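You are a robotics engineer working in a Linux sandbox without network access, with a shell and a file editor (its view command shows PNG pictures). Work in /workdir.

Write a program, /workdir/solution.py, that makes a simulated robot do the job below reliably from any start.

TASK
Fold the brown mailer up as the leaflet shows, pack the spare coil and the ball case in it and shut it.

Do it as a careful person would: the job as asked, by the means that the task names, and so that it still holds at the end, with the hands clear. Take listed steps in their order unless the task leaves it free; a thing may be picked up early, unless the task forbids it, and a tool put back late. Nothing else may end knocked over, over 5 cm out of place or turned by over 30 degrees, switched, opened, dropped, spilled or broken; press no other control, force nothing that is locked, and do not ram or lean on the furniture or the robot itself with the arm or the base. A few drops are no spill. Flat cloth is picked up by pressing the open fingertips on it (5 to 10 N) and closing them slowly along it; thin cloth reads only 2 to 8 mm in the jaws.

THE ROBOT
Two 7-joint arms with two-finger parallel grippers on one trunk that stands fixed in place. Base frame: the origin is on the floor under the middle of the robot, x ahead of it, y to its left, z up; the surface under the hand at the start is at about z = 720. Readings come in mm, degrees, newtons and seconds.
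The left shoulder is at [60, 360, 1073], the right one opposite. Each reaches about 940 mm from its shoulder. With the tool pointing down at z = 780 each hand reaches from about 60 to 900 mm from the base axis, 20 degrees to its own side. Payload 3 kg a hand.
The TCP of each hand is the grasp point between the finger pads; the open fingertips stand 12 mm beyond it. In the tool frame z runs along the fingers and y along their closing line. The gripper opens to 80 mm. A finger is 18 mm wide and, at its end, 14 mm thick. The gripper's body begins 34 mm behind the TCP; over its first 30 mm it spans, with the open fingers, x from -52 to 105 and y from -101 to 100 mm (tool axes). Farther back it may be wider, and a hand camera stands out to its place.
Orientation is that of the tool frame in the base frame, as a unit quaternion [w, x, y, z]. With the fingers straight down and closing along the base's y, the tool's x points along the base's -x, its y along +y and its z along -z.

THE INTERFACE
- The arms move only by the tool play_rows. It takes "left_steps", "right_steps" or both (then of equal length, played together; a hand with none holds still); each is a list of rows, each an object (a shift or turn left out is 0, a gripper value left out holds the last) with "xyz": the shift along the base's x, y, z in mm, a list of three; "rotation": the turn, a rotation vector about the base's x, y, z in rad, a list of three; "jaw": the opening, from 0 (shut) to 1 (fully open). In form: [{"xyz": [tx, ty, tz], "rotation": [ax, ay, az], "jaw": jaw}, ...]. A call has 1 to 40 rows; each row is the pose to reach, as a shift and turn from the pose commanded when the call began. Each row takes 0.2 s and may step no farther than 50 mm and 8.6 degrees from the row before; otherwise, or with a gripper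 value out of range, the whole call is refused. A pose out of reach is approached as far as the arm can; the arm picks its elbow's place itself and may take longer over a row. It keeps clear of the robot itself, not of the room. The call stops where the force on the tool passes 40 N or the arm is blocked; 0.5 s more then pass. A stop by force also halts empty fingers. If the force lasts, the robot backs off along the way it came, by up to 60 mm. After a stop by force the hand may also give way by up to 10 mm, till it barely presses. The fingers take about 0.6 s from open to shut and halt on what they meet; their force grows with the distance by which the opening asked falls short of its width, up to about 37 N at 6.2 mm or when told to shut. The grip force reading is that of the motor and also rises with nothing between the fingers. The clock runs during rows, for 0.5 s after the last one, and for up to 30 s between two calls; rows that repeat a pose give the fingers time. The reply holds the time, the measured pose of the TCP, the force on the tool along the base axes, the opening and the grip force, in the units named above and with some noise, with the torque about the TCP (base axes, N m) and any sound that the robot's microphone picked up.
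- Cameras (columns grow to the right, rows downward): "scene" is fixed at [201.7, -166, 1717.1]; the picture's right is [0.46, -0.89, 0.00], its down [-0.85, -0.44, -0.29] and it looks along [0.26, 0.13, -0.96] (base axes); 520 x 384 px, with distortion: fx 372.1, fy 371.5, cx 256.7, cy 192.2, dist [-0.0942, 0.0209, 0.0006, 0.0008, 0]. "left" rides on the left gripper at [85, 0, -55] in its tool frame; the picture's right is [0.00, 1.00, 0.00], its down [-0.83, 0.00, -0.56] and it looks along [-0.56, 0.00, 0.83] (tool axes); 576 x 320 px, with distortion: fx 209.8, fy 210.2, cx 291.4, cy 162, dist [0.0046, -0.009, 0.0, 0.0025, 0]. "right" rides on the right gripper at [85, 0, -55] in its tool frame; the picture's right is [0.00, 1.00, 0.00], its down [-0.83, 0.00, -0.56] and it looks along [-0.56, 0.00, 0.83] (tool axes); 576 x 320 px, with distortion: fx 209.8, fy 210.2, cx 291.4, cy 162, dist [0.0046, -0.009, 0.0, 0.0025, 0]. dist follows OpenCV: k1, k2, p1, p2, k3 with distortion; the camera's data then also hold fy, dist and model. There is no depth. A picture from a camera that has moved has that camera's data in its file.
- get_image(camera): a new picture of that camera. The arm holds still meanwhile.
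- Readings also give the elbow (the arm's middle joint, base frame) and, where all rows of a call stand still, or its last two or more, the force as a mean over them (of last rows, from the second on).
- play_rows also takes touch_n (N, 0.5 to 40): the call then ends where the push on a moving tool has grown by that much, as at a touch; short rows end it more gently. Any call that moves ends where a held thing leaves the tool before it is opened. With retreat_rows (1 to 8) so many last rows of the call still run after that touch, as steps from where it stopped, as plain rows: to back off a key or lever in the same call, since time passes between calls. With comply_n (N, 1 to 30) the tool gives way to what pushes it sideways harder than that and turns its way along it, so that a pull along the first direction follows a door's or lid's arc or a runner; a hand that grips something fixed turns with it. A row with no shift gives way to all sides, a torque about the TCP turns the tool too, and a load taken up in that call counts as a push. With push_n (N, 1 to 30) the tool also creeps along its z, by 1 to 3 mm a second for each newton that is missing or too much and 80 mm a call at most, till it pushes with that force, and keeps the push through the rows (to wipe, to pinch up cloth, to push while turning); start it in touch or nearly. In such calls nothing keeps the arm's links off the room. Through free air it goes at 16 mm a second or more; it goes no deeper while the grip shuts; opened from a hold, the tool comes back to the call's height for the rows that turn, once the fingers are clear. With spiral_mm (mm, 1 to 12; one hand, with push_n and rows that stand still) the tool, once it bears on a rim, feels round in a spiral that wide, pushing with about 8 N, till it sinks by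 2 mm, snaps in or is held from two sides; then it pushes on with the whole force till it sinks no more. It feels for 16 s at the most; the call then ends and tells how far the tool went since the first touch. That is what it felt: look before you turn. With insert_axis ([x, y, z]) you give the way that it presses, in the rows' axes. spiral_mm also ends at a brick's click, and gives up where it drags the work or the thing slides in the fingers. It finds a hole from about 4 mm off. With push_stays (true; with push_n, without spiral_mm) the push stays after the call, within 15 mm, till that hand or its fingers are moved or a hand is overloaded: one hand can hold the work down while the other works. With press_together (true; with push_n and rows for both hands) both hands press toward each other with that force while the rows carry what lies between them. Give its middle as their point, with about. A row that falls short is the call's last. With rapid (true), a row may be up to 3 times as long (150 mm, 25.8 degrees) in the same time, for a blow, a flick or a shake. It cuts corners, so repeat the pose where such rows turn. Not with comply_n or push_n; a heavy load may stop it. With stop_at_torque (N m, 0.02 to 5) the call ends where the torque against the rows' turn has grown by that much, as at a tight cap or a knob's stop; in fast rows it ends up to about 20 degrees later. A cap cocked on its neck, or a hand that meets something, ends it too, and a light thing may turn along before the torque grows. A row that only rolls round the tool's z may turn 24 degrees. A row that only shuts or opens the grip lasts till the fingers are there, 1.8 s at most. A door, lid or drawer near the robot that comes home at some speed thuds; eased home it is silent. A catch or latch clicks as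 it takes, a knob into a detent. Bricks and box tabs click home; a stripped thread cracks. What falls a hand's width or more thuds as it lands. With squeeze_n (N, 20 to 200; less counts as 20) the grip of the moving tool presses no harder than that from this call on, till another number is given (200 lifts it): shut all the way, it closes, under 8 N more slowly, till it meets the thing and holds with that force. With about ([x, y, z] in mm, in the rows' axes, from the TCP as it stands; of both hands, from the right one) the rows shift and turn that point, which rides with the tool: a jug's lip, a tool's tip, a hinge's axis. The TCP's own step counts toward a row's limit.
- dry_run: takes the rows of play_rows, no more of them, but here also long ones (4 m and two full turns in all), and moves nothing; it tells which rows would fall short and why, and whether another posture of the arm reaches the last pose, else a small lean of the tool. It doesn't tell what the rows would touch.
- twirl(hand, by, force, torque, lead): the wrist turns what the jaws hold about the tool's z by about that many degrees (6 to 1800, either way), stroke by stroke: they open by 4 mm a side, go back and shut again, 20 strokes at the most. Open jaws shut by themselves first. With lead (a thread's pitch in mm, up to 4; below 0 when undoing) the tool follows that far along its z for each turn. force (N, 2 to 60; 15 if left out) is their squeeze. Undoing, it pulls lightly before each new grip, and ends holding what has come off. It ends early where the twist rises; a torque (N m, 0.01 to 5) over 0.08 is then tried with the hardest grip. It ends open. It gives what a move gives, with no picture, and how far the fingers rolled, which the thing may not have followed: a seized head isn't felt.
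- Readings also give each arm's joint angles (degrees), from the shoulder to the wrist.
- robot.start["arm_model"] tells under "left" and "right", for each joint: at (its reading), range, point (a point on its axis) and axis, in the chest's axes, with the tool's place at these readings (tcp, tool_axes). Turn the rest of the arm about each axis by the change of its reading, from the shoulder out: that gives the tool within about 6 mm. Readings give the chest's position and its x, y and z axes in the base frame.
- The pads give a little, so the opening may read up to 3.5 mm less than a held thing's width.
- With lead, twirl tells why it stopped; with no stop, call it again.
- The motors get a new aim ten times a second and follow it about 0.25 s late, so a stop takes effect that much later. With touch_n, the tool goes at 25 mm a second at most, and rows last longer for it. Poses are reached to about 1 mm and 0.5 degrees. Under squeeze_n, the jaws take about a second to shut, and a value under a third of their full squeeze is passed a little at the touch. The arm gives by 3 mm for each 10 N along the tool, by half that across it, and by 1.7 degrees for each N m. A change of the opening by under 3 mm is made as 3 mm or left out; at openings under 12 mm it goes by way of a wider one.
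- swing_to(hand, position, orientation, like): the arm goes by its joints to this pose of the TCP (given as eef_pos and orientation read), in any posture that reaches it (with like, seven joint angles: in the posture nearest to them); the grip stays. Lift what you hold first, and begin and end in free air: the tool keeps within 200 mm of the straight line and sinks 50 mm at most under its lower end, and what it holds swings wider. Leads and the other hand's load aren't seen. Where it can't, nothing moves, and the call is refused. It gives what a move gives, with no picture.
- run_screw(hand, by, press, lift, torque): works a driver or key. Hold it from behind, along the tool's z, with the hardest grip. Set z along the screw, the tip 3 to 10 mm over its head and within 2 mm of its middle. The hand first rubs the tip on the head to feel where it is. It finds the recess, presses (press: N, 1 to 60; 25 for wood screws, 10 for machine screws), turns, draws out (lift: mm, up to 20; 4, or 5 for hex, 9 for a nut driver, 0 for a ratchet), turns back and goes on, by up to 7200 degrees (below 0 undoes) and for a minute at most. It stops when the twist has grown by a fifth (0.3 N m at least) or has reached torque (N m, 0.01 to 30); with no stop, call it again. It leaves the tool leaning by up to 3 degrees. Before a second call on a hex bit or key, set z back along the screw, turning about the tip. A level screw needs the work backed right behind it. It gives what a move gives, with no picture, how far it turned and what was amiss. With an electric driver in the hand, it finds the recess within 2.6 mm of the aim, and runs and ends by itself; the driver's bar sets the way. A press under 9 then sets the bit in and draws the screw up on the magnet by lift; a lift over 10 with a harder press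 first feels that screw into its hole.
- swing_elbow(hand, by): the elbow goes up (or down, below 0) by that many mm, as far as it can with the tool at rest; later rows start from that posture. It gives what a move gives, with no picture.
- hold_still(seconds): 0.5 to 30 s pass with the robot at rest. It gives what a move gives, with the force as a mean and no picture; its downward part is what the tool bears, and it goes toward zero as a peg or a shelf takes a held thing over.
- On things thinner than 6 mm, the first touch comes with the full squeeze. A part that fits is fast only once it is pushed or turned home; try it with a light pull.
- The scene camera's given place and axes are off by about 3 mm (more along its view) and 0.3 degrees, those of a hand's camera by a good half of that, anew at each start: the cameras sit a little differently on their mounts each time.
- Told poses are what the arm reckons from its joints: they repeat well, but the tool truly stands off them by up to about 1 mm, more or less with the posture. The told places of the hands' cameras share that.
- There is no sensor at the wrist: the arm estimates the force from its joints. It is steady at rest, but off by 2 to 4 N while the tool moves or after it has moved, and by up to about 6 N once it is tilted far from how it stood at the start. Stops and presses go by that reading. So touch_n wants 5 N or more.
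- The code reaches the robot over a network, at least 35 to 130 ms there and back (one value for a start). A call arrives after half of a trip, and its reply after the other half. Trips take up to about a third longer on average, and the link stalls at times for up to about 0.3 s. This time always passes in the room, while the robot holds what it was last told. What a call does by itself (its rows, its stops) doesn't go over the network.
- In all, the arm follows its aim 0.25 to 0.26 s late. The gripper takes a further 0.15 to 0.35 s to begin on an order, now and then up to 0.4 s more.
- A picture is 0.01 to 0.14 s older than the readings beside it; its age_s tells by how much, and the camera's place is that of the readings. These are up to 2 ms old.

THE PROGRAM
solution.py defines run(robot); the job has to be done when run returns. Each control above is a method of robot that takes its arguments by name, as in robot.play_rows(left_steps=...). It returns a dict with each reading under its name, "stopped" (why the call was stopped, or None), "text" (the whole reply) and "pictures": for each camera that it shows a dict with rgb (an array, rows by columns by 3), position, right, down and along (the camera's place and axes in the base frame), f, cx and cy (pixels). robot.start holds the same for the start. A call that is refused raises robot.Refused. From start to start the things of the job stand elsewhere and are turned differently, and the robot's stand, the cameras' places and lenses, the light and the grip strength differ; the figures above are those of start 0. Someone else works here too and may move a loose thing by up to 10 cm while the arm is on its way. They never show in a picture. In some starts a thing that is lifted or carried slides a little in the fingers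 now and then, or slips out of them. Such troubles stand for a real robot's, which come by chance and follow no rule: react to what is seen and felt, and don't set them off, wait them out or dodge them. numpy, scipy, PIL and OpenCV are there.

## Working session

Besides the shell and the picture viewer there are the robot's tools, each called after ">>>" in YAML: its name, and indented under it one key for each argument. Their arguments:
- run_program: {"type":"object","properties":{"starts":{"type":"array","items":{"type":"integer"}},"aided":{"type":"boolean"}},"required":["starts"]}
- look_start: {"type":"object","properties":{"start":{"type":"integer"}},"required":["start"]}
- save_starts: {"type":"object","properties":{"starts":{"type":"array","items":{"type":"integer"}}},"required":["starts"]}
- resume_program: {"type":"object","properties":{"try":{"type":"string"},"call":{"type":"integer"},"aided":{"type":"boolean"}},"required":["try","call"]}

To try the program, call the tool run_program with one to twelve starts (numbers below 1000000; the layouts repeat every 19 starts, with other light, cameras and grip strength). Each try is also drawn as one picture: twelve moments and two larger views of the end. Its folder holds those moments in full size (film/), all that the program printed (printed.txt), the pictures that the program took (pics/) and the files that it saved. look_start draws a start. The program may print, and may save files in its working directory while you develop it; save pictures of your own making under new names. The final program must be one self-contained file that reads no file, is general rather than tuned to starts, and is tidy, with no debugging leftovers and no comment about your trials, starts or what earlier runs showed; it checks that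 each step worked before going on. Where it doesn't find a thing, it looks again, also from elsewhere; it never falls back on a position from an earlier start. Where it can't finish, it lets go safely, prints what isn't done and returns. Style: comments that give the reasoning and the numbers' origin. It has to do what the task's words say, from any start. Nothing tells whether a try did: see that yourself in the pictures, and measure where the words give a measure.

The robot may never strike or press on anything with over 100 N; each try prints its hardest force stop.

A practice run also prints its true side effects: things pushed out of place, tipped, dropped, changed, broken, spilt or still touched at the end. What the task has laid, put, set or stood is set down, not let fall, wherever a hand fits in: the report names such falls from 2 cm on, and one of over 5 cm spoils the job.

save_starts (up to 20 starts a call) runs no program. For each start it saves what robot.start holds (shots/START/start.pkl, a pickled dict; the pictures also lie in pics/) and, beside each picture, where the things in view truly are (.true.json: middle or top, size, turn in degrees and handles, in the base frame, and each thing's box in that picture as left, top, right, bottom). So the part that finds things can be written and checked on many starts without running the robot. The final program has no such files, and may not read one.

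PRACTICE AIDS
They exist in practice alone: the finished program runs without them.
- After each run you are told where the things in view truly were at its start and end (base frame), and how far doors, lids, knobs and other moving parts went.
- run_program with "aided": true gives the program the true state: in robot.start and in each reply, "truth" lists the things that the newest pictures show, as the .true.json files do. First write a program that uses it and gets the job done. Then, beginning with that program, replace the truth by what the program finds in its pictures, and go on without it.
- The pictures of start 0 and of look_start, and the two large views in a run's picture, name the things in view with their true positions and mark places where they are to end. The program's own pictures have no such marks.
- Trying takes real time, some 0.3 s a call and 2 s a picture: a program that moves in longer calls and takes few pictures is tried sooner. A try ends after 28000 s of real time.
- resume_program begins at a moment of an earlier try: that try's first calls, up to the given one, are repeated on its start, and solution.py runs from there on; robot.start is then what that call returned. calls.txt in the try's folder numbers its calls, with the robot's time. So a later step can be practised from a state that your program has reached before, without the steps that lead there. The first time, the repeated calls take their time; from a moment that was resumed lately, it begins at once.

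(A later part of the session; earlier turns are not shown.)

```bash
cd /workdir && cat dev/hook.py dev/x.py dev/fake.py dev/all.sh last.sh dev/joints.py
```

```text
import pickle, os, zlib
LOG = open('log.txt', 'w')
np.set_printoptions(precision=1, suppress=True, linewidth=200)
def log(*a):
    LOG.write(' '.join(str(x) for x in a) + '\n'); LOG.flush()
class Proxy:
    def __init__(s, robot, n):
        s.r, s.n, s.start, s.Refused, s.T, s.rec = robot, n, robot.start, robot.Refused, {}, []
        s.seen(robot.start)
    def seen(s, r):
        t = r.get('truth'); s.new = {}
        if t:
            for x in (t['things'] if isinstance(t, dict) else t): s.new[x['name'].replace('brown mailer ', '')] = x
        s.T.update(s.new)
    def __getattr__(s, k):
        def f(**kw):
            r = getattr(s.r, k)(**kw); s.n += 1; s.seen(r); s.last = r
            if k == 'play_rows':
                s.rec.append((s.n, kw, {h: r[h + '_joint angles'] for h in SHOULDER}, {h: (r[h + '_eef_pos'], r[h + '_orientation']) for h in SHOULDER}))
                extra = [l for l in r['text'].split('\n') if not l.startswith(('left_', 'right_', 'chest', 'clock', 'left joints', 'right joints', 'truth', 'stops so far'))]
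                if extra: log('   !', s.n, [e.split(' (the readings')[0][:200] for e in extra])
            return r
        return f
def ini(k): return ''.join(w[0] for w in k.split())
def note(self, tag='', cams=None):
    p = self.arms.robot; T = {}
    for c in CAMS if cams is None else cams:
        r = p.get_image(camera=c); T.update(p.new)
    m = T.get('brown mailer'); r = self.arms.reading
    s = '%d t=%.0f %s:' % (p.n, r['clock'], tag)
    if m and self.mailer: s += ' box(%.0f %.0f %.0f)%s' % (*self.box.local(m['centre'][:2]), wrap(m['yaw'] - self.box.yaw), ' z%.0f tilt%s' % (m['centre'][2] - 721, m['tilt']) if m['tilt'] or m['centre'][2] > 722.5 else '')
    old = vars(self).setdefault('noted', {}); new = {k: v['now'] for k, v in sorted(T.items()) if 'now' in v and abs(v['now'] - old.get(k, 0)) > 2.5}; old.update(new)
    s += ' ' + ' '.join('%s=%.0f' % (ini(k), v) for k, v in new.items()) + ' || '
    for h in SHOULDER:
        if not self.mailer or self.arms.aim[h].z > 300: continue
        a, b = self.arms.measured(h, self.box), self.arms.at(h, self.box); F = np.array(r[h + '_wrist_force']); q = r[h + '_joint angles']
        s += '%s(%.0f %.0f %.0f) e(%.0f %.0f %.0f) F(%.0f %.0f %.0f) w%.0f | ' % (h[0], *a.xy, a.z, *(a.position() - b.position()), *turned(F[:2], -self.box.yaw), F[2], r[h + '_gripper_width'])
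    log(s.replace('-0 ','0 ').replace('-0)','0)'))
Job.note = note
_snap = Job.snapshot
def snapshot(self, hand):
    r = _snap(self, hand); p = self.arms.robot; self.shots = (getattr(self, 'shots', []) + [(r, dict(p.new))])[-8:]; return r
Job.snapshot = snapshot
def recent(self, n):
    T = {}
    for _, t in self.shots[-n:]: T.update(t)
    return T
def seen(self, views, guesses, st, found):
    p = self.arms.robot; T = recent(self, len(views)); m = T.get('brown mailer'); unsure = {k for g in guesses for k in g}
    pickle.dump(([s for s, _ in self.shots[-len(views):]], self.edge, self.mailer, guesses, T), open('look_%03d.pkl' % p.n, 'wb'))
    s = '%d t=%.0f LOOK %.2f (%.0f %.0f %.0f)' % (p.n, self.arms.reading['clock'], found, st['x'], st['y'], st['yaw'])
    if m: s += ' err(%.1f %.1f %.1f)' % (*frame_of(st).local(m['centre'][:2]), wrap(m['yaw'] - st['yaw']))
    for k in CREASES:
        t = T.get(k.replace(' wing', ' lid wing'), {}).get('now')
        if k in unsure or (t is not None and abs(t - st.get(k, 0)) > 8): s += ' %s=%.0f/%s' % (ini(k), st.get(k, 0), '?' if t is None else '%.0f' % t)
    log(s)
def seen_packed(self, name, share):
    p = self.arms.robot; m = recent(self, 1).get({'coil': 'spare coil', 'case': 'ball case'}[name])
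    pickle.dump((self.shots[-1], self.edge, self.mailer, name), open('packed_%03d.pkl' % p.n, 'wb'))
    log(p.n, 'PACKED %s %.2f' % (name, share), m and np.r_[self.box.local(m['centre'][:2]), m['centre'][2] - 720, m['tilt'] or 0])
Job.seen_packed = seen_packed
Job.seen = seen
def seen_item(self, name, view, st, score, found):
    m = recent(self, 1).get({'coil': 'spare coil', 'case': 'ball case'}[name]); p = self.arms.robot
    pickle.dump((self.shots[-1], self.edge, self.mailer, name), open('item_%03d.pkl' % p.n, 'wb'))
    log(p.n, 'ITEM %s %.2f %.2f (%.0f %.0f %.0f)' % (name, score, found, st['x'], st['y'], st['yaw']), m and 'err(%.1f %.1f %.0f)' % (m['centre'][0] - st['x'], m['centre'][1] - st['y'], wrap(2 * (m['yaw'] - st['yaw'])) / 2))
Job.seen_item = seen_item
def true_frame(job, cams=('scene',)):
    p = job.arms.robot
    for c in cams: p.get_image(camera=c)
    m = p.T['brown mailer']; job.mailer.update(x=m['centre'][0], y=m['centre'][1], yaw=m['yaw'])
def run(robot):
    p = Proxy(robot, CALL); job = Job(p)
    if STATE:
        st = pickle.loads(zlib.decompress(STATE))
        job.arms.aim = {h: Pose(**v) for h, v in st.pop('aim').items()}; job.arms.jaw = st.pop('jaw'); vars(job).update(st)
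        if job.plan is not None: pl = Plan.__new__(Plan); pl.ground = job.plan; job.plan = pl
    try:
        for stage in [x for s in STAGES for x in (range(*[int(v) for v in s.split(':')]) if s[0].isdigit() else [s])]:
            if isinstance(stage, int): job.steps()[stage][1]()
            else: exec(stage, globals(), {'job': job, 'p': p})
            st = {k: v for k, v in vars(job).items() if k not in ('arms', 'shots')}
            st['plan'] = job.plan and (job.plan.ground > .5); st['jaw'] = job.arms.jaw; st['aim'] = {h: vars(v) for h, v in job.arms.aim.items()}
            open('state_%d.pkl' % p.n, 'wb').write(zlib.compress(pickle.dumps(st))); log('== call', p.n, 'after', stage)
    except Trouble as e:
        log('TROUBLE', e); job.note('trouble', ('scene', 'left', 'right'))
    except Exception:
        import traceback; log(''.join(traceback.format_exc().splitlines(True)[-7:]))
    finally:
        pickle.dump(p.rec, open('rec.pkl', 'wb'))
def brief(job, h, tag=''):
    a, b = job.arms.measured(h, job.box), job.arms.at(h, job.box); r = job.arms.reading; F = np.array(r[h + '_wrist_force'])
    log(job.arms.robot.n, tag, 'cmd', np.r_[b.xy, b.z], 'is', np.r_[a.xy, a.z], 'F', np.r_[turned(F[:2], -job.box.yaw), F[2]], 'w', r[h + '_gripper_width'], 'T', np.array(r[h + '_torque']).round(2).tolist())
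def brief(job, h, tag=''):
    a, b = job.arms.measured(h), job.arms.at(h); r = job.arms.reading; F = np.array(r[h + '_wrist_force'])
    log(job.arms.robot.n, 't=%.0f' % r['clock'], tag, 'cmd', np.r_[b.xy, b.z], 'is', np.r_[a.xy, a.z], 'F', F, 'w', r[h + '_gripper_width'], np.array(r[h + '_joint angles']).round(), np.array(r[h + '_elbow']).round())
"""offline stand-in: kinematics only. usage: python3 dev/fake.py X,X Y YAW stage..."""
import pickle,sys,glob,numpy as np
sys.path.insert(0,'dev'); from kin import Arm; import model
from scipy.spatial.transform import Rotation as Rot
st=pickle.load(open('shots/7/start.pkl','rb')); ARM={h:Arm(st,h) for h in('left','right')}
RAD={'fore':51,'hub':51,'plate':48,'l6':51,'l7':51,'palm':36,'cam':30,'fing':14}
def segs(h,q):
    t,R,P,A=ARM[h].fk(q); z=R[:,2]
    M=np.array([A[4],-A[5]]).T; s=np.linalg.lstsq(M,P[5]-P[4],rcond=None)[0]; W=P[4]+A[4]*s[0]
    top=t+z*((W-t)@z); f=A[4]*np.sign(A[4]@(W-P[3])); a=A[5]*(1 if h=='right' else -1)
    return {'fore':(W-384*f,W-200*f),'hub':(W,W+85*a),'plate':(W+75*a,W-200*f+20*a),'l6':(W,top),'l7':(top-z*30,t-z*125),'palm':(t-z*65-R[:,1]*70,t-z*65+R[:,1]*70),'cam':(t-z*65-R[:,0]*25,t-z*65+R[:,0]*82),'fing':(t,t-z*40)},P[3]
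U=np.linspace(0,1,14)[:,None]
def cloud(h,q):
    S,E=segs(h,q); return np.vstack([a+(b-a)*U for a,b in S.values()]),np.repeat([RAD[k] for k in S],14),[k for k in S for _ in range(14)],E
import os; V=os.environ.get('V'); np.set_printoptions(precision=0,suppress=True,linewidth=200)
class Fake:
    C=None; foot=1000
    class Refused(Exception): pass
    def __init__(s):
        s.q={h:np.array(st[h+'_joint angles']) for h in ARM}; s.cmd={h:ARM[h].fk(s.q[h])[:2] for h in ARM}; s.n=0; s.t=0; s.w={h:80 for h in ARM}; s.start=s.reply(); s.reset()
    def reset(s): s.worst=(999,); s.lim=(999,); s.elb=(0,); s.far=(999,); s.err=0; s.low={}; s.q3=0; s.dev=0; s.wall=0
    def reply(s):
        r={'stopped':None,'text':'','clock':s.t}
        for h in ARM:
            p,R=s.cmd[h]; r[h+'_eef_pos']=[p[0],p[1],max(p[2],732.3)]; r[h+'_orientation']=np.roll(Rot.from_matrix(R).as_quat(),1); r[h+'_gripper_width']=max(s.w[h],2.8); r[h+'_wrist_force']=[0,0,15]; r[h+'_joint angles']=s.q[h]
        return r
    def hold_still(s,seconds): s.t+=seconds; return s.reply()
    def swing_to(s,hand,position,orientation,like):
        s.n+=1; A=ARM[hand]; s.cmd[hand]=(np.array(position),Rot.from_quat(np.roll(orientation,-1)).as_matrix()); q0=s.q[hand]; q1=A.follow(like,*s.cmd[hand],n=12)
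        for u in np.linspace(0,1,15):
            s.q[hand]=q0+(q1-q0)*u; s.audit(); s.dev=max(s.dev,A.fk(q0)[0][2]-A.fk(s.q[hand])[0][2])
        s.t+=2; return s.reply()
    def play_rows(s,**k):
        s.n+=1; base=dict(s.cmd); hs=[h for h in ARM if h+'_steps' in k]; N=len(k[hs[0]+'_steps']); s.t+=N*.2+.6
        for i in range(N):
            for h in hs:
                r=k[h+'_steps'][i]; p=base[h][0]+r['xyz']; R=Rot.from_rotvec(r['rotation']).as_matrix()@base[h][1]
                s.cmd[h]=(p,R); s.q[h]=ARM[h].follow(s.q[h],p,R); s.w[h]=r.get('jaw',s.w[h]/80)*80
                s.err=max(s.err,np.linalg.norm(ARM[h].fk(s.q[h])[0]-p)); s.q3=max(s.q3,abs(s.q[h][2]))
                m=np.minimum(s.q[h]-ARM[h].lim[:,0],ARM[h].lim[:,1]-s.q[h]); s.lim=min(s.lim,(round(m.min()),h[0]+'q%d'%(m.argmin()+1),s.n))
                if s.C:
                    Y=Rot.from_euler('z',-s.job.box.yaw,degrees=True).as_matrix()
                    for k_,v in model.gaps(Y@(p-[*s.job.box.xy,720]),Y@R,s.w[h],s.C).items():
                        k_=h[0]+':'+k_[0]+'/'+k_[1]; s.low[k_]=min(s.low.get(k_,(999,)),(round(v),s.n,i+1))
            s.audit()
        if V: print('  ',s.n,*['%s %s %.0f %s'%(h[0],s.job.box.local(s.cmd[h][0][:2]),s.cmd[h][0][2]-720,s.q[h]) for h in hs])
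        return s.reply()
    def audit(s):
            (a,ra,na,_),(b,rb,nb,E)=cloud('left',s.q['left']),cloud('right',s.q['right'])
            D=np.linalg.norm(a[:,None]-b[None],axis=2)-ra[:,None]-rb[None]; u,v=np.unravel_index(D.argmin(),D.shape)
            s.worst=min(s.worst,(round(D.min()),na[u]+'/'+nb[v],s.n)); s.elb=min(s.elb,(round(E[1]),s.n)); s.wall=min(s.wall,round((b[:,1]-rb).min()))
            for c,r_,n_ in((a,ra,na),(b,rb,nb)):
                d=(s.foot+.72*(np.minimum(c[:,2],990)-720)-c[:,0])*.81-r_+np.maximum(c[:,2]-990,0)*.8; s.far=min(s.far,(round(d.min()),n_[d.argmin()],s.n))
    def line(s): return ('gap%s lim%s elb%s wall%d leaf%s q3 %.0f dev%.0f%s'%(s.worst,s.lim,s.elb,s.wall,s.far,s.q3,s.dev,' ERR%.0f'%s.err*int(s.err>1))).replace("'",'').replace(', ',',')
def load():
    G={}; exec(''.join(open(f).read() for f in sorted(glob.glob('dev/src/*.py'))).replace('while lag < load:','while reach > length - 6:').replace('if not lifted:','if False:')+open('dev/x.py').read()+'\nlog=brief=true_frame=lambda *a:0',G); return G
def fresh(G,x,y,yaw,foot=1000):
    f=Fake(); job=G['Job'](f); f.foot=job.foot=foot; f.job=job; job.mailer=dict(x=x,y=y,yaw=yaw); job.look=job.note=lambda *a,**k:None; return f,job
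def check(x,y,yaw,stages,G=None):
    G=G or load(); f,job=fresh(G,x,y,yaw,x+295); job.laid_out=True; job.edge=250 if x<530 else 450; job.retire(); out=[]
    for s in stages:
        if s[0]=='@':
            a={k:float(v) for k,v in (x.split('=') for x in s[1:].split() if '=' in x)}; skip=[x[1:] for x in s[1:].split() if x[0]=='-']
            f.C={n:P for n,P in model.cloud(a).items() if P[:,2].max()>4 and n not in skip}; continue
        f.reset(); t=f.t; exec(s,G,{'job':job}); out.append('%-22s %s t%.0f'%(s.replace('job.','')[:22],f.line(),f.t-t)+''.join('\n     %s %s'%(k,v) for k,v in sorted(f.low.items(),key=lambda t:t[1])[:7] if v[0]<5))
    return out
if __name__=='__main__':
    G=load()
    for x in sys.argv[1].split(','):
        print('base x',x); print('\n'.join(check(float(x),float(sys.argv[2]),float(sys.argv[3]),sys.argv[4:],G)))
python3 dev/fake.py $1 $2 -95 'job.loosen_side(-1)' 'job.loosen_side(1)' 'job.front_wall()' 'job.back_ear(-1)' 'job.back_ear(1)' 'job.front_ear(-1)' 'job.front_ear(1)' 'job.mailer["back wall"]=0;job.back_wall()' 'job.mailer["back wall"]=90;job.mailer["x"]-=25;job.stand_back_wall()' 'job.raise_side(-1)' 'job.roll_side(-1)' 'job.hold_lid("left")' 'job.raise_side(1)' 'job.roll_side(1)' 'job.hold_lid("right",30,198)' 'job.wing(-1)' 'job.hold_lid("left",30,198)' 'job.wing(1)' 'job.hold_lid(None)' 'job.bend_flap("left")' 'job.shut("left")' | sed 's/dev0 //'
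cd /workdir; n=${1:-$(ls runs | tail -1 | cut -c1-3)}; for d in runs/${n}_*; do echo "## $d"; cat $d/log.txt | sed -E 's/np.float64\(([-0-9]+)\.[0-9]*\)/\1/g'; tail -5 $d/printed.txt; done
"""joints.py RUN START HAND FROM TO [v]: recorded joints against the min-norm model"""
import sys,pickle,numpy as np; sys.path.insert(0,'dev'); from kin import *
np.set_printoptions(precision=0,suppress=True,linewidth=200)
run,st,h,a,b=sys.argv[1:6]
rec=pickle.load(open(f'runs/{run}_start{st}/rec.pkl','rb')); s=pickle.load(open(f'shots/{int(st)%19}/start.pkl','rb')); A=Arm(s,h)
q=np.array(s[h+'_joint angles']); p,R=np.array(s[h+'_eef_pos']),Rot.from_quat(np.roll(s[h+'_orientation'],-1)).as_matrix()
for n,kw,J,P in rec:
    if h+'_steps' in kw and int(a)<=n<=int(b):
        qq=q.copy()
        for r in kw[h+'_steps']:
            qq=A.follow(qq,p+r['xyz'],Rot.from_rotvec(r['rotation']).as_matrix()@R)
            if len(sys.argv)>6: print('    ',p+r['xyz'],qq)
        print(n,np.array(P[h][0]),'real',np.array(J[h]),A.fk(J[h])[2][3],'model',qq,A.fk(qq)[2][3])
    q=np.array(J[h]); p,R=np.array(P[h][0]),Rot.from_quat(np.roll(P[h][1],-1)).as_matrix()
```

```bash
cd /workdir && ./last.sh 067 | cut -c1-230 | head -150
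```

```text
## runs/067_start16
6 t=6 survey 0.83 1.00 [1.0, 0.93]:  || 
8 ITEM case 0.87 0.86 (793 -177 18) err(1.9 0.3 -0)
11 t=16 held 39.9:  || r(-86 -195 18) e(0 0 0) F(1 1 -2) w40 | 
20 t=27 LOOK 1.00 (636 -32 71) err(0.3 0.7 0.2)
25 t=42 slid: box(-6 7 3)  || l(88 228 14) e(0 0 0) F(1 0 -1) w0 | r(-149 -70 14) e(0 0 0) F(1 2 -1) w0 | 
33 t=54 LOOK 1.01 (597 -15 -21) err(-1.0 -1.3 -0.0)
37 t=65 slid: box(-1 3 2)  || l(-150 64 13) e(0 0 0) F(1 -1 -1) w0 | r(150 -65 14) e(0 -1 0) F(-1 1 1) w0 | 
45 t=77 LOOK 1.05 (576 22 -93) err(0.7 -0.8 0.1)
== call 45 after 0
54 t=93 loaded -1.0: box(1 0 0)  || l(-223 0 13) e(-7 0 0) F(-13 1 -1) w0 | r(37 1 16) e(3 1 9) F(8 -7 21) w50 | 
57 t=102 lift: box(1 1 0) liw=55 lwt=4 || l(-194 1 64) e(-2 1 5) F(-7 0 8) w0 | r(37 1 16) e(3 1 9) F(7 -6 20) w50 | 
66 t=114 LOOK 1.05 (577 21 -93) err(0.6 0.4 0.2) liw=27/29
74 t=130 loaded 0.3: box(1 1 0) liw=29 lwt=0 || l(-37 1 17) e(-3 1 10) F(-10 -7 21) w50 | r(224 0 13) e(6 0 0) F(12 0 0) w0 | 
77 t=139 lift: box(1 1 0) riw=56 rwt=3 || l(-37 1 17) e(-3 1 10) F(-10 -5 20) w50 | r(196 0 64) e(3 0 4) F(5 -1 8) w0 | 
86 t=151 LOOK 1.05 (578 21 -93) err(0.9 0.2 0.1) riw=27/30
== call 86 after 1
96 t=172 loaded -3.1: box(2 3 0) rwt=0 || l(21 97 16) e(1 6 13) F(0 3 19) w50 | r(26 -119 13) e(0 -5 0) F(-1 -10 1) w0 | 
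   ! 97 ['right hand out of reach, approached as far as the arm can: row 4 (row 4: the arm would meet the other arm; short by 5.0 mm and 0.0 degrees)']
98 t=174 trouble: a hand could not reach its place: box(2 4 0) z2 tilt2  || l(21 98 16) e(0 0 0) F(2 7 17) w50 | r(26 -118 19) e(0 0 0) F(0 -13 0) w0 | 
   ! 99 ['stopped in row 2 (left hand): the force on the tool passed its limit at 40 N']
109 t=191 LOOK 1.02 (584 21 -92) err(0.9 0.5 0.4) fw=1/?
119 t=212 loaded -4.1: box(2 4 -1)  || l(21 97 16) e(1 6 14) F(0 5 20) w50 | r(25 -118 12) e(-1 -5 -1) F(1 -13 -1) w0 | 
   ! 120 ['right hand out of reach, approached as far as the arm can: row 2 (row 2: the arm would meet the other arm; short by 4.0 mm and 0.0 degrees)']
121 t=213 trouble: a hand could not reach its place: box(2 5 -1)  || l(21 99 16) e(0 0 0) F(1 7 19) w50 | r(26 -117 13) e(0 0 0) F(1 -13 -3) w0 | 
130 t=229 LOOK 1.02 (597 23 -90) err(0.2 0.4 0.3) fw=1/0
140 t=250 loaded -3.9: box(1 3 0)  || l(21 98 16) e(1 6 15) F(-1 2 20) w50 | r(26 -119 13) e(0 -6 0) F(0 -15 2) w0 | 
   ! 141 ['right hand out of reach, approached as far as the arm can: row 2 (row 2: the arm would meet the other arm; short by 4.0 mm and 0.0 degrees)']
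142 t=252 trouble: a hand could not reach its place: box(1 4 0)  || l(21 98 16) e(0 0 0) F(-1 4 20) w50 | r(26 -118 13) e(0 0 0) F(0 -15 1) w0 | 
151 t=267 LOOK 1.01 (609 26 -88) err(0.7 -0.2 0.1) fw=0/0
TROUBLE it did not work in 3 tries
154 t=267 trouble: box(1 0 0) riw=29 || 
Trouble: a hand could not reach its place.
Trouble: a hand could not reach its place.
Trouble: a hand could not reach its place.
## runs/067_start17
6 t=6 survey 0.81 1.03 [0.99, 0.78]:  || 
8 ITEM coil 0.85 0.92 (578 298 1) err(1.5 2.5 -77)
11 t=14 held 49.2:  || l(-139 215 18) e(-1 0 0) F(0 1 0) w49 | 
20 t=24 LOOK 1.01 (377 141 276) err(-0.5 0.1 -0.6)
24 t=33 slid: box(-1 2 3)  || l(-150 64 13) e(-1 0 0) F(1 -1 1) w0 | r(150 -64 14) e(0 0 0) F(1 1 1) w0 | 
32 t=44 LOOK 1.02 (388 21 -92) err(0.8 -1.0 -0.4)
36 t=51 slid: box(-1 3 3)  || l(-150 64 13) e(0 0 0) F(1 -1 2) w0 | r(150 -64 13) e(0 0 0) F(0 0 -1) w0 | 
44 t=62 LOOK 1.01 (389 21 -92) err(0.8 -0.8 -0.1)
48 t=69 slid: box(0 2 3)  || l(-150 64 14) e(0 -1 0) F(2 0 1) w0 | r(150 -64 14) e(0 0 0) F(1 0 -1) w0 | 
56 t=81 LOOK 1.02 (388 21 -92) err(0.6 -1.3 0.0)
== call 56 after 0
   ! 64 ['stopped in row 3 (right hand): the force on the tool passed its limit at 40 N']
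67 t=101 loaded -2.8: box(2 0 0)  || l(-221 -1 13) e(-7 -1 0) F(-21 3 3) w0 | r(37 1 16) e(3 1 9) F(15 -4 28) w50 | 
70 t=110 lift: box(2 0 0) liw=58 || l(-193 -1 64) e(-3 -1 5) F(-11 -1 14) w0 | r(37 1 16) e(3 1 9) F(15 -3 27) w50 | 
79 t=122 LOOK 1.01 (389 20 -92) err(0.9 -1.0 -0.1) liw=30/30
87 t=140 loaded 0.9: box(1 -1 0) liw=30 || l(-37 0 16) e(-3 0 9) F(-13 -5 30) w50 | r(225 0 12) e(7 0 -1) F(21 2 1) w0 | 
   ! 88 ['stopped in row 5 (left hand): the force on the tool passed its limit at 40 N']
   ! 89 ['stopped in row 6 (left hand): the force on the tool passed its limit at 40 N']
90 t=143 trouble: stopped in row 6 (left hand): the force on the tool passed its limit at 40 N (the readings are from after the stop); the commanded pose is now the measured one: box(-1 0 0)  || l(-36 1 17) e(0 0 0) F(2 0 1) w50 |
99 t=156 LOOK 1.02 (390 22 -92) err(1.1 -1.1 -0.1) riw=1/-0
107 t=172 loaded 0.9: box(1 -1 0)  || l(-37 1 16) e(-3 1 10) F(-10 -5 32) w50 | r(225 0 13) e(7 0 0) F(20 3 2) w0 | 
110 t=181 lift: box(1 -1 0) riw=59 || l(-38 1 16) e(-3 1 10) F(-9 -4 32) w50 | r(196 0 64) e(1 0 5) F(11 -1 13) w0 | 
119 t=193 LOOK 1.01 (390 22 -92) err(1.0 -0.7 -0.0) riw=28/29
== call 119 after 1
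129 t=213 loaded -3.5: box(2 3 0)  || l(21 98 17) e(1 6 13) F(-4 4 28) w50 | r(26 -119 13) e(0 -5 0) F(1 -15 1) w0 | 
132 t=222 lift: box(2 5 0) fw=42 || l(21 100 16) e(1 9 13) F(0 12 24) w50 | r(26 -101 54) e(0 -5 2) F(4 -15 7) w0 | 
141 t=250 over: box(3 5 0) fw=151 lfe=-46 rfe=-46 riw=29 || l(10 37 18) e(1 2 10) F(-2 -4 28) w50 | r(25 -21 32) e(-1 1 4) F(2 2 11) w0 | 
144 t=254 front wall: box(3 5 0) fw=90 lfe=-24 rfe=-24 || l(10 37 18) e(2 2 10) F(-1 -4 28) w50 | r(26 -103 83) e(0 0 -1) F(1 1 -1) w0 | 
151 t=264 LOOK 0.94 (395 19 -92) err(0.4 0.1 0.1) fw=91/? lfe=0/-24 rfe=0/-24
== call 151 after 2
160 t=281 loaded -1.7: box(0 0 0)  || l(-141 78 13) e(-7 0 0) F(-17 0 3) w0 | r(46 79 17) e(3 1 9) F(8 -5 25) w50 | 
163 t=289 lift: box(0 0 0) lbe=47 || l(-126 78 48) e(-4 0 5) F(-15 -3 12) w0 | r(47 79 17) e(3 1 9) F(9 -4 24) w50 | 
169 t=308 over: box(0 0 0) lbe=147 || l(-73 77 25) e(0 -1 0) F(0 1 4) w0 | r(47 79 17) e(0 1 10) F(1 -3 25) w50 | 
172 t=312 back ear: box(0 1 0) lbe=87 || l(-131 78 71) e(0 0 0) F(0 1 -1) w0 | r(47 79 17) e(0 1 10) F(1 -3 26) w50 | 
179 t=321 LOOK 1.00 (396 19 -92) err(0.1 -0.8 0.4) lfe=0/-24 lbe=91/87 rfe=0/-24
188 t=338 loaded -0.2: box(0 0 -1)  || l(-45 78 17) e(-3 0 10) F(-11 -6 27) w50 | r(142 78 13) e(7 0 0) F(17 -1 2) w0 | 
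191 t=346 lift: box(0 0 0) rbe=47 || l(-45 79 17) e(-3 1 10) F(-11 -5 27) w50 | r(128 79 48) e(5 1 5) F(14 -4 13) w0 | 
197 t=366 over: box(0 0 -1) rbe=147 || l(-45 79 17) e(0 1 10) F(-3 -4 26) w50 | r(74 78 25) e(0 0 0) F(0 0 0) w0 | 
   ! 198 ['the right forearm leant on something, up to 27 N', 'stopped in row 9 (right hand): the arm was blocked (forearm on something outside); the commanded pose is now the measured one']
199 t=368 trouble: stopped in row 9 (right hand): the arm was blocked (forearm on something outside); the commanded pose is now the measured one: box(0 0 0) rbe=87 || l(-45 79 17) e(0 0 0) F(-3 0 10) w50 | r(121 76 46) e(0 0 0) F(
   ! 201 ['the right forearm leant on something, up to 29 N', 'stopped in row 4 (right hand): the arm was blocked (forearm on something outside); the commanded pose is now the measured one']
TROUBLE stopped in row 4 (right hand): the arm was blocked (forearm on something outside); the commanded pose is now the measured one
204 t=372 trouble: box(0 0 0)  || l(-56 79 60) e(0 0 0) F(2 1 0) w70 | r(120 76 52) e(0 0 0) F(-1 0 -1) w20 | 
Trouble: stopped in row 6 (left hand): the force on the tool passed its limit at 40 N (the readings are from after the stop); the commanded pose is now the measured one.
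Trouble: stopped in row 9 (right hand): the arm was blocked (forearm on something outside); the commanded pose is now the measured one.
## runs/067_start3
6 t=6 survey 0.83 1.01 [0.97, 0.91]:  || 
10 t=20 slid: box(-7 8 3)  || l(89 228 13) e(0 0 0) F(0 1 -1) w0 | r(-149 -71 13) e(0 0 0) F(1 0 1) w0 | 
18 t=32 LOOK 1.01 (437 -15 -22) err(0.6 0.3 -0.3)
22 t=44 slid: box(-1 7 2)  || l(-150 64 14) e(0 0 0) F(1 1 -2) w0 | r(150 -64 13) e(0 0 0) F(0 0 -1) w0 | 
30 t=56 LOOK 1.00 (420 20 -93) err(-0.0 1.6 -0.3)
== call 30 after 0
39 t=72 loaded -0.2: box(0 2 0)  || l(-224 0 13) e(-7 0 0) F(-21 3 2) w0 | r(37 1 16) e(3 1 9) F(12 -6 28) w50 | 
42 t=81 lift: box(0 2 0) liw=58 || l(-195 0 64) e(-2 0 4) F(-9 -1 11) w0 | r(37 1 16) e(3 1 9) F(12 -5 27) w50 | 
51 t=94 LOOK 1.01 (421 20 -93) err(-0.3 1.1 -0.3) liw=27/29
60 t=111 loaded -0.3: box(0 1 0) liw=29 || l(-37 1 16) e(-3 1 9) F(-10 -4 23) w50 | r(224 0 13) e(7 0 0) F(19 -1 2) w0 | 
63 t=120 lift: box(0 1 0) riw=57 || l(-38 1 16) e(-3 1 9) F(-10 -3 23) w50 | r(195 0 64) e(2 0 5) F(9 -2 10) w0 | 
72 t=132 LOOK 1.01 (421 20 -93) err(0.0 0.8 -0.3) riw=28/29
== call 72 after 1
82 t=154 loaded -4.6: box(1 4 0)  || l(21 97 16) e(1 6 13) F(-4 3 26) w50 | r(26 -118 13) e(0 -5 0) F(0 -13 3) w0 | 
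85 t=162 lift: box(1 8 0) fw=42 || l(21 101 16) e(1 9 13) F(-1 10 22) w50 | r(27 -99 54) e(1 -4 2) F(3 -13 5) w0 | 
   ! 92 ['stopped in row 3 (left hand): the force on the tool passed its limit at 40 N']
96 t=193 over: box(2 9 1) fw=151 lfe=-44 rfe=-44 riw=29 || l(9 38 18) e(1 2 9) F(-3 -2 27) w50 | r(26 -19 32) e(0 3 5) F(-2 -1 14) w0 | 
99 t=198 front wall: box(2 9 1) fw=90 lfe=-22 rfe=-22 || l(9 38 18) e(1 2 9) F(-3 -3 28) w50 | r(28 -101 83) e(2 1 -1) F(1 0 0) w0 | 
106 t=208 LOOK 0.98 (428 18 -92) err(0.2 0.6 -0.5) fw=90/? lfe=0/-22 rfe=0/-22
== call 106 after 2
115 t=225 loaded -0.4: box(-1 2 -1)  || l(-142 78 13) e(-7 0 0) F(-15 1 1) w0 | r(46 79 18) e(3 1 10) F(9 -5 26) w50 | 
118 t=234 lift: box(-1 2 -1) lbe=46 || l(-128 78 48) e(-5 0 4) F(-13 -3 12) w0 | r(47 79 18) e(3 1 10) F(9 -4 26) w50 | 
124 t=254 over: box(0 2 -1) lbe=147 || l(-74 78 25) e(0 0 0) F(-2 1 0) w0 | r(46 79 18) e(0 1 10) F(1 -4 25) w50 | 
127 t=258 back ear: box(0 2 -1) lbe=87 || l(-133 78 70) e(0 0 0) F(0 1 0) w0 | r(46 79 18) e(0 1 10) F(0 -4 25) w50 | 
134 t=267 LOOK 0.98 (429 19 -93) err(0.6 0.7 -0.4) lfe=0/-22 lbe=89/87 rfe=0/-22
143 t=284 loaded -0.6: box(1 2 0)  || l(-45 79 17) e(-3 1 9) F(-9 -6 23) w50 | r(142 78 13) e(7 0 0) F(19 0 4) w0 | 
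146 t=292 lift: box(0 2 0) rbe=48 || l(-45 79 17) e(-3 1 9) F(-10 -5 22) w50 | r(127 78 49) e(4 0 5) F(15 -3 12) w0 | 
152 t=312 over: box(0 2 0) rbe=147 || l(-45 80 17) e(0 2 9) F(-3 -5 22) w50 | r(74 78 25) e(0 0 0) F(1 -1 1) w0 | 
   ! 153 ['the right forearm leant on something, up to 34 N', 'hardest press of base, trunk or arm so far: 33 N']
   ! 154 ['the right forearm leant on something, up to 39 N', 'hardest press of base, trunk or arm so far: 39 N', 'stopped in row 1 (right hand): the arm was blocked (forearm on something outside); the commanded pose is now the me
155 t=315 trouble: stopped in row 1 (right hand): the arm was blocked (forearm on something outside); the commanded pose is now the measured one: box(1 2 0) rbe=87 || l(-44 80 17) e(0 0 0) F(1 1 3) w50 | r(124 77 48) e(0 0 0) F(2 
   ! 156 ['the right forearm leant on something, up to 16 N', 'hardest press of base, trunk or arm so far: 39 N']
   ! 157 ['the right forearm leant on something, up to 37 N', 'hardest press of base, trunk or arm so far: 39 N', 'stopped in row 2 (right hand): the arm was blocked (forearm on something outside); the commanded pose is now the me
TROUBLE stopped in row 2 (right hand): the arm was blocked (forearm on something outside); the commanded pose is now the measured one
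160 t=319 trouble: box(1 2 0)  || l(-55 80 60) e(0 0 0) F(1 2 -1) w70 | r(122 76 50) e(0 0 0) F(2 -1 0) w20 | 
Trouble: stopped in row 1 (right hand): the arm was blocked (forearm on something outside); the commanded pose is now the measured one.
```

View /workdir/start0/pics/000_scene.png

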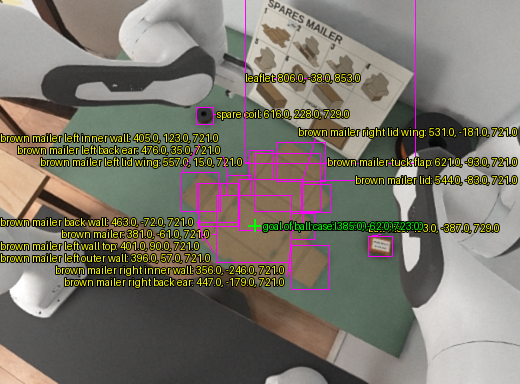

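```bash
cd /workdir && cat dev/kin.py && python3 dev/joints.py 067 17 right 178 202 | cut -c1-200; python3 dev/joints.py 067 3 right 134 157 | cut -c1-200
```

```text
import numpy as np
from scipy.spatial.transform import Rotation as Rot
def rotm(a,t):
    K=np.array([[0,-a[2],a[1]],[a[2],0,-a[0]],[-a[1],a[0],0]]); return np.eye(3)+np.sin(t)*K+(1-np.cos(t))*K@K
class Arm:
    def __init__(s,start,h):
        m=start['arm_model'][h]; c=np.array(start['chest position'])
        s.at=np.array(m['at']); s.P=np.array(m['point'])+c; s.A=np.array(m['axis']); s.A/=np.linalg.norm(s.A,axis=1)[:,None]
        s.tcp=np.array(m['tcp'])+c; s.R=np.array(m['tool_axes']).T; s.lim=np.array(m['range'])
    def fk(s,q):
        R=np.eye(3); t=np.zeros(3); P=[]; A=[]; F=[]
        for i in range(7):
            p=R@s.P[i]+t; a=R@s.A[i]; P.append(p); A.append(a)
            Q=rotm(a,np.radians(q[i]-s.at[i])); R=Q@R; t=Q@(t-p)+p; F.append((R,t))
        return R@s.tcp+t,R@s.R,np.array(P),np.array(A)
    def follow(s,q,p,R,W=np.ones(7),n=3):
        q=np.array(q,float)
        for _ in range(n):
            t,Q,P,A=s.fk(q); J=np.vstack([np.cross(A,t-P).T/1000,A.T])
            e=np.r_[(p-t)/1000,Rot.from_matrix(R@Q.T).as_rotvec()]
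            q+=np.degrees(W*(J.T@np.linalg.solve((J*W)@J.T+1e-5*np.eye(6),e)))
        return q
182 [ 467. -134.  737.] real [ 25.  30.   3. 140.  -7.  10. -54.] [ 265. -260. 1307.] model [ 24.  30.   4. 140.  -8.  10. -53.] [ 267. -263. 1307.]
183 [ 467. -134.  732.] real [ 25.  31.   2. 140.  -7.  10. -54.] [ 268. -258. 1303.] model [ 25.  31.   2. 140.  -7.  10. -54.] [ 269. -258. 1302.]
184 [ 468. -132.  733.] real [ 25.  30.   2. 139.  -7.  10. -53.] [ 268. -258. 1304.] model [ 26.  30.   2. 140.  -7.  10. -53.] [ 266. -257. 1305.]
185 [ 468. -127.  733.] real [ 26.  31.   2. 139.  -7.  11. -53.] [ 268. -255. 1302.] model [ 26.  31.   2. 139.  -7.  10. -53.] [ 267. -254. 1303.]
186 [ 468. -126.  733.] real [ 26.  31.   2. 139.  -7.  11. -52.] [ 267. -253. 1302.] model [ 27.  31.   2. 138.  -7.  11. -52.] [ 267. -253. 1302.]
187 [ 468. -126.  733.] real [ 26.  31.   2. 138.  -7.  11. -52.] [ 267. -253. 1302.] model [ 27.  31.   2. 139.  -7.  11. -52.] [ 267. -253. 1302.]
189 [ 469. -112.  768.] real [ 26.  26.   4. 139.  -6.  16. -52.] [ 246. -261. 1323.] model [ 27.  26.   3. 139.  -6.  15. -52.] [ 248. -260. 1321.]
192 [ 469. -123.  751.] real [ 26.  28.   3. 140.  -7.  13. -52.] [ 257. -260. 1314.] model [ 26.  27.   3. 140.  -7.  13. -52.] [ 254. -262. 1317.]
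193 [ 468. -129.  753.] real [ 25.  27.   4. 140.  -7.  13. -53.] [ 256. -265. 1317.] model [ 25.  27.   3. 141.  -7.  13. -53.] [ 254. -265. 1318.]
194 [ 468. -124.  736.] real [  9.  32.  17. 141.  -2.   3. -63.] [ 289. -301. 1298.] model [  8.  32.  17. 142.  -2.   3. -63.] [ 290. -301. 1298.]
195 [471. -58. 745.] real [-20.  50.  43. 140.  -5.  -8. -73.] [ 342. -402. 1233.] model [-20.  49.  44. 140.  -4.  -8. -74.] [ 342. -401. 1234.]
198 [ 467. -105.  766.] real [-30.  45.  47. 145.  -8.  -5. -75.] [ 319. -441. 1256.] model [-32.  46.  48. 146.  -8.  -4. -76.] [ 317. -450. 1254.]
201 [ 466. -104.  772.] real [-31.  45.  48. 146.  -8.  -4. -74.] [ 316. -443. 1259.] model [-42.  40.  55. 149.  -8.   0. -74.] [ 285. -469. 1283.]
137 [ 500. -136.  737.] real [ 24.  32.   2. 135.  -6.  14. -56.] [ 276. -262. 1298.] model [ 23.  32.   3. 135.  -7.  13. -56.] [ 276. -264. 1298.]
138 [ 500. -135.  732.] real [ 24.  33.   2. 134.  -6.  13. -56.] [ 278. -261. 1295.] model [ 24.  33.   2. 134.  -6.  13. -56.] [ 279. -260. 1294.]
139 [ 500. -132.  734.] real [ 24.  33.   2. 134.  -6.  13. -56.] [ 277. -259. 1295.] model [ 24.  32.   2. 134.  -6.  14. -56.] [ 276. -260. 1296.]
140 [ 500. -127.  733.] real [ 25.  33.   2. 134.  -6.  14. -55.] [ 278. -257. 1294.] model [ 25.  33.   2. 134.  -6.  14. -55.] [ 277. -256. 1294.]
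141 [ 501. -127.  733.] real [ 25.  33.   2. 133.  -6.  14. -55.] [ 277. -256. 1294.] model [ 25.  33.   2. 133.  -6.  14. -55.] [ 277. -255. 1293.]
142 [ 501. -127.  733.] real [ 25.  33.   2. 133.  -6.  14. -55.] [ 277. -255. 1294.] model [ 25.  33.   2. 133.  -6.  14. -55.] [ 276. -255. 1294.]
144 [ 502. -112.  769.] real [ 25.  28.   3. 134.  -5.  19. -54.] [ 257. -261. 1314.] model [ 26.  28.   3. 134.  -5.  18. -54.] [ 259. -260. 1312.]
147 [ 501. -124.  750.] real [ 24.  30.   3. 134.  -6.  16. -55.] [ 268. -261. 1305.] model [ 24.  29.   3. 135.  -6.  16. -55.] [ 265. -263. 1308.]
148 [ 500. -129.  754.] real [ 24.  29.   3. 135.  -6.  16. -56.] [ 266. -265. 1308.] model [ 24.  29.   3. 135.  -6.  16. -56.] [ 265. -265. 1309.]
149 [ 501. -124.  736.] real [  8.  34.  16. 136.  -0.   6. -66.] [ 297. -302. 1290.] model [  9.  34.  16. 136.   0.   6. -66.] [ 296. -301. 1291.]
150 [504. -59. 745.] real [-20.  50.  44. 135.   1.  -4. -78.] [ 344. -401. 1228.] model [-20.  50.  44. 135.   2.  -4. -80.] [ 344. -401. 1228.]
153 [ 501. -108.  768.] real [-31.  46.  48. 140.  -2.  -0. -81.] [ 321. -445. 1250.] model [-31.  46.  48. 141.  -1.  -1. -81.] [ 321. -445. 1250.]
154 [ 501. -109.  768.] real [-31.  46.  48. 140.  -2.  -0. -81.] [ 321. -443. 1252.] model [ 19.  24.   9. 135. -10.  22. -51.] [ 248. -282. 1328.]
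157 [ 499. -106.  770.] real [-31.  46.  48. 140.  -2.  -0. -81.] [ 320. -443. 1253.] model [-40.  41.  55. 144.  -2.   4. -81.] [ 289. -466. 1280.]
```

```bash
cd /workdir && sh dev/all.sh 395,430,520,577 20
```

```text
base x 395
loosen_side(-1)        gap(83,hub/hub,12) lim(13,lq4,7) elb(-359,5) wall-397 leaf(174,palm,8) q3 17 t34
loosen_side(1)         gap(82,hub/hub,27) lim(9,rq4,22) elb(-359,20) wall-397 leaf(184,palm,21) q3 20 t34
front_wall()           gap(11,cam/cam,50) lim(19,rq4,38) elb(-359,35) wall-397 leaf(90,cam,37) q3 46 dev200 t64
back_ear(-1)           gap(22,hub/hub,65) lim(30,rq4,58) elb(-359,58) wall-397 leaf(117,palm,61) q3 50 t53
back_ear(1)            gap(30,hub/hub,84) lim(22,rq6,88) elb(-443,89) wall-484 leaf(120,palm,78) q3 47 t53
front_ear(-1)          gap(25,palm/hub,105) lim(11,lq4,98) elb(-359,96) wall-397 leaf(178,palm,97) q3 41 t34
front_ear(1)           gap(32,hub/palm,118) lim(14,rq4,112) elb(-359,110) wall-397 leaf(156,palm,111) q3 41 t34
mailer["back wall"]=0; gap(103,cam/fing,132) lim(11,lq6,127) elb(-359,124) wall-397 leaf(24,palm,135) q3 36 t30
mailer["back wall"]=90 gap(107,hub/cam,144) lim(22,lq4,146) elb(-289,143) wall-317 leaf(24,palm,139) q3 12 t25
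raise_side(-1)         gap(12,l7/cam,152) lim(24,lq4,149) elb(-287,149) wall-301 leaf(183,cam,149) q3 38 t26
roll_side(-1)          gap(13,hub/palm,160) lim(22,lq4,174) elb(-287,156) wall-301 leaf(175,fing,162) q3 57 t80
hold_lid("left")       gap(177,hub/hub,177) lim(17,rq4,180) elb(-358,181) wall-396 leaf(181,palm,186) q3 9 t14
raise_side(1)          gap(13,palm/l7,190) lim(20,rq4,187) elb(-358,187) wall-396 leaf(181,palm,187) q3 38 t26
roll_side(1)           gap(48,fing/palm,211) lim(17,rq4,212) elb(-385,213) wall-421 leaf(181,palm,194) q3 66 t80
hold_lid("right",30,19 gap(160,hub/hub,222) lim(22,lq4,218) elb(-358,215) wall-396 leaf(181,palm,215) q3 5 t14
wing(-1)               gap(35,palm/palm,227) lim(20,lq4,230) elb(-276,225) wall-289 leaf(137,palm,225) q3 11 t32
hold_lid("left",30,198 gap(162,hub/hub,233) lim(17,rq4,236) elb(-358,237) wall-396 leaf(186,palm,242) q3 6 t14
wing(1)                gap(35,palm/palm,245) lim(10,rq5,245) elb(-366,243) wall-470 leaf(173,palm,243) q3 17 t32
hold_lid(None)         gap(189,hub/hub,251) lim(22,lq4,254) elb(-358,251) wall-396 leaf(186,palm,251) q3 6 t8
bend_flap("left")      gap(63,hub/hub,257) lim(20,lq4,265) elb(-358,257) wall-396 leaf(199,palm,260) q3 24 t30
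shut("left")           gap(94,hub/cam,270) lim(22,lq4,279) elb(-358,269) wall-396 leaf(118,palm,270) q3 37 t29
base x 430
loosen_side(-1)        gap(79,hub/hub,12) lim(19,lq4,7) elb(-359,5) wall-397 leaf(174,palm,8) q3 14 t34
loosen_side(1)         gap(78,hub/hub,27) lim(14,rq4,22) elb(-359,20) wall-397 leaf(184,palm,21) q3 17 t34
front_wall()           gap(11,cam/cam,50) lim(22,rq4,38) elb(-359,35) wall-397 leaf(90,cam,37) q3 44 dev200 t64
back_ear(-1)           gap(15,hub/hub,65) lim(33,rq4,58) elb(-359,58) wall-397 leaf(117,palm,61) q3 48 t53
back_ear(1)            gap(26,hub/hub,84) lim(27,rq6,88) elb(-441,89) wall-484 leaf(120,palm,78) q3 48 t53
front_ear(-1)          gap(25,palm/hub,105) lim(16,lq4,98) elb(-359,96) wall-397 leaf(178,palm,97) q3 35 t34
front_ear(1)           gap(33,hub/palm,118) lim(18,rq4,112) elb(-359,110) wall-397 leaf(156,palm,111) q3 35 t34
mailer["back wall"]=0; gap(103,cam/fing,132) lim(13,lq6,127) elb(-359,124) wall-397 leaf(24,palm,135) q3 35 t30
mailer["back wall"]=90 gap(108,hub/cam,144) lim(28,lq4,146) elb(-287,144) wall-322 leaf(24,palm,139) q3 12 t25
raise_side(-1)         gap(12,l7/cam,152) lim(30,lq4,149) elb(-285,149) wall-303 leaf(183,cam,149) q3 32 t26
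roll_side(-1)          gap(22,hub/palm,157) lim(28,lq4,174) elb(-285,156) wall-303 leaf(175,fing,162) q3 41 t80
hold_lid("left")       gap(184,hub/hub,177) lim(23,rq4,180) elb(-358,181) wall-395 leaf(181,palm,186) q3 9 t14
raise_side(1)          gap(13,palm/l7,190) lim(25,rq4,187) elb(-358,187) wall-395 leaf(181,palm,187) q3 32 t26
roll_side(1)           gap(48,fing/palm,211) lim(23,rq4,212) elb(-362,213) wall-399 leaf(181,palm,194) q3 49 t80
hold_lid("right",30,19 gap(169,hub/hub,222) lim(28,lq4,218) elb(-358,215) wall-395 leaf(181,palm,215) q3 10 t14
wing(-1)               gap(35,palm/palm,227) lim(27,lq4,230) elb(-274,225) wall-291 leaf(137,palm,225) q3 9 t32
hold_lid("left",30,198 gap(171,hub/hub,233) lim(23,rq4,236) elb(-358,237) wall-395 leaf(186,palm,242) q3 10 t14
wing(1)                gap(35,palm/palm,245) lim(16,rq5,245) elb(-362,243) wall-470 leaf(173,palm,243) q3 15 t32
hold_lid(None)         gap(201,hub/hub,251) lim(28,lq4,254) elb(-358,251) wall-395 leaf(186,palm,251) q3 10 t8
bend_flap("left")      gap(61,hub/hub,257) lim(26,lq4,265) elb(-358,257) wall-395 leaf(199,palm,260) q3 20 t30
shut("left")           gap(94,hub/cam,272) lim(28,lq4,279) elb(-358,269) wall-395 leaf(118,palm,270) q3 32 t29
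base x 520
loosen_side(-1)        gap(70,hub/hub,12) lim(35,lq4,7) elb(-358,5) wall-395 leaf(174,palm,8) q3 11 t34
loosen_side(1)         gap(69,hub/hub,27) lim(29,rq4,22) elb(-358,20) wall-395 leaf(184,palm,21) q3 12 t34
front_wall()           gap(-3,plate/l7,43) lim(33,rq4,38) elb(-358,35) wall-395 leaf(90,cam,37) q3 36 dev200 t64
back_ear(-1)           gap(13,hub/hub,65) lim(37,rq4,58) elb(-358,58) wall-395 leaf(117,palm,61) q3 38 t53
back_ear(1)            gap(18,hub/hub,84) lim(37,rq4,79) elb(-413,89) wall-462 leaf(120,palm,78) q3 43 t53
front_ear(-1)          gap(49,palm/hub,105) lim(30,lq4,98) elb(-358,96) wall-395 leaf(178,palm,97) q3 27 t34
front_ear(1)           gap(44,hub/palm,118) lim(30,rq4,112) elb(-358,110) wall-395 leaf(156,palm,111) q3 28 t34
mailer["back wall"]=0; gap(103,cam/fing,132) lim(20,lq6,127) elb(-358,124) wall-395 leaf(71,cam,125) q3 28 t28
mailer["back wall"]=90 gap(108,hub/cam,144) lim(28,lq4,146) elb(-290,143) wall-329 leaf(97,palm,139) q3 12 t25
raise_side(-1)         gap(12,l7/cam,152) lim(30,lq4,149) elb(-288,149) wall-307 leaf(255,cam,149) q3 32 t26
roll_side(-1)          gap(22,hub/palm,157) lim(28,lq4,174) elb(-288,156) wall-307 leaf(248,fing,162) q3 41 t80
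hold_lid("left")       gap(184,hub/hub,177) lim(23,rq4,180) elb(-358,181) wall-395 leaf(254,palm,186) q3 12 t14
raise_side(1)          gap(13,palm/l7,190) lim(25,rq4,187) elb(-358,187) wall-395 leaf(254,palm,187) q3 32 t26
roll_side(1)           gap(48,fing/palm,211) lim(23,rq4,212) elb(-362,213) wall-399 leaf(254,palm,194) q3 49 t80
hold_lid("right",30,19 gap(169,hub/hub,222) lim(28,lq4,218) elb(-358,215) wall-395 leaf(254,palm,215) q3 10 t14
wing(-1)               gap(35,palm/palm,227) lim(27,lq4,230) elb(-274,225) wall-291 leaf(209,palm,225) q3 9 t32
hold_lid("left",30,198 gap(171,hub/hub,233) lim(23,rq4,236) elb(-358,237) wall-395 leaf(259,palm,242) q3 10 t14
wing(1)                gap(35,palm/palm,245) lim(16,rq5,245) elb(-362,243) wall-470 leaf(246,palm,243) q3 15 t32
hold_lid(None)         gap(201,hub/hub,251) lim(28,lq4,254) elb(-358,251) wall-395 leaf(259,palm,251) q3 10 t8
bend_flap("left")      gap(61,hub/hub,257) lim(26,lq4,265) elb(-358,257) wall-395 leaf(272,palm,260) q3 20 t30
shut("left")           gap(94,hub/cam,272) lim(28,lq4,279) elb(-358,269) wall-395 leaf(191,palm,270) q3 32 t29
base x 577
loosen_side(-1)        gap(68,hub/hub,12) lim(44,rq4,5) elb(-347,5) wall-385 leaf(174,palm,8) q3 10 t34
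loosen_side(1)         gap(68,hub/hub,27) lim(39,rq4,22) elb(-347,20) wall-385 leaf(184,palm,21) q3 11 t34
front_wall()           gap(-14,plate/l7,43) lim(33,lq2,37) elb(-347,35) wall-385 leaf(90,cam,37) q3 31 dev200 t64
back_ear(-1)           gap(16,hub/hub,65) lim(44,lq2,69) elb(-347,58) wall-385 leaf(117,palm,61) q3 33 t53
back_ear(1)            gap(16,hub/hub,84) lim(44,rq2,88) elb(-393,89) wall-447 leaf(120,palm,78) q3 37 t53
front_ear(-1)          gap(62,palm/hub,105) lim(29,lq7,101) elb(-347,96) wall-385 leaf(178,palm,97) q3 28 t34
front_ear(1)           gap(51,hub/palm,118) lim(39,rq4,112) elb(-347,110) wall-385 leaf(156,palm,111) q3 28 t34
mailer["back wall"]=0; gap(103,cam/fing,132) lim(24,lq6,131) elb(-347,124) wall-385 leaf(71,cam,125) q3 23 t28
mailer["back wall"]=90 gap(114,hub/cam,144) lim(36,lq4,146) elb(-298,141) wall-344 leaf(111,palm,139) q3 16 t25
raise_side(-1)         gap(12,l7/cam,152) lim(36,lq4,149) elb(-294,149) wall-318 leaf(269,cam,149) q3 28 t26
roll_side(-1)          gap(27,hub/palm,157) lim(36,lq4,174) elb(-294,156) wall-318 leaf(262,fing,162) q3 33 t80
hold_lid("left")       gap(195,hub/hub,177) lim(30,rq4,180) elb(-356,181) wall-393 leaf(268,palm,186) q3 16 t14
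raise_side(1)          gap(13,palm/l7,190) lim(31,rq4,187) elb(-356,187) wall-393 leaf(268,palm,187) q3 27 t26
roll_side(1)           gap(48,fing/palm,211) lim(30,rq4,212) elb(-357,213) wall-393 leaf(268,palm,194) q3 37 t80
hold_lid("right",30,19 gap(180,hub/hub,222) lim(36,lq4,218) elb(-356,215) wall-393 leaf(268,palm,215) q3 13 t14
wing(-1)               gap(35,palm/palm,227) lim(34,lq4,230) elb(-273,225) wall-295 leaf(223,palm,225) q3 11 t32
hold_lid("left",30,198 gap(182,hub/hub,233) lim(30,rq4,236) elb(-356,237) wall-393 leaf(272,palm,242) q3 15 t14
wing(1)                gap(35,palm/palm,245) lim(22,rq5,245) elb(-358,243) wall-470 leaf(260,palm,243) q3 14 t32
hold_lid(None)         gap(205,hub/cam,251) lim(36,lq4,254) elb(-356,251) wall-393 leaf(272,palm,251) q3 13 t8
bend_flap("left")      gap(67,hub/hub,257) lim(32,lq4,265) elb(-356,257) wall-393 leaf(285,palm,260) q3 16 t30
shut("left")           gap(94,hub/cam,272) lim(34,lq6,273) elb(-356,269) wall-393 leaf(205,palm,270) q3 27 t29
```

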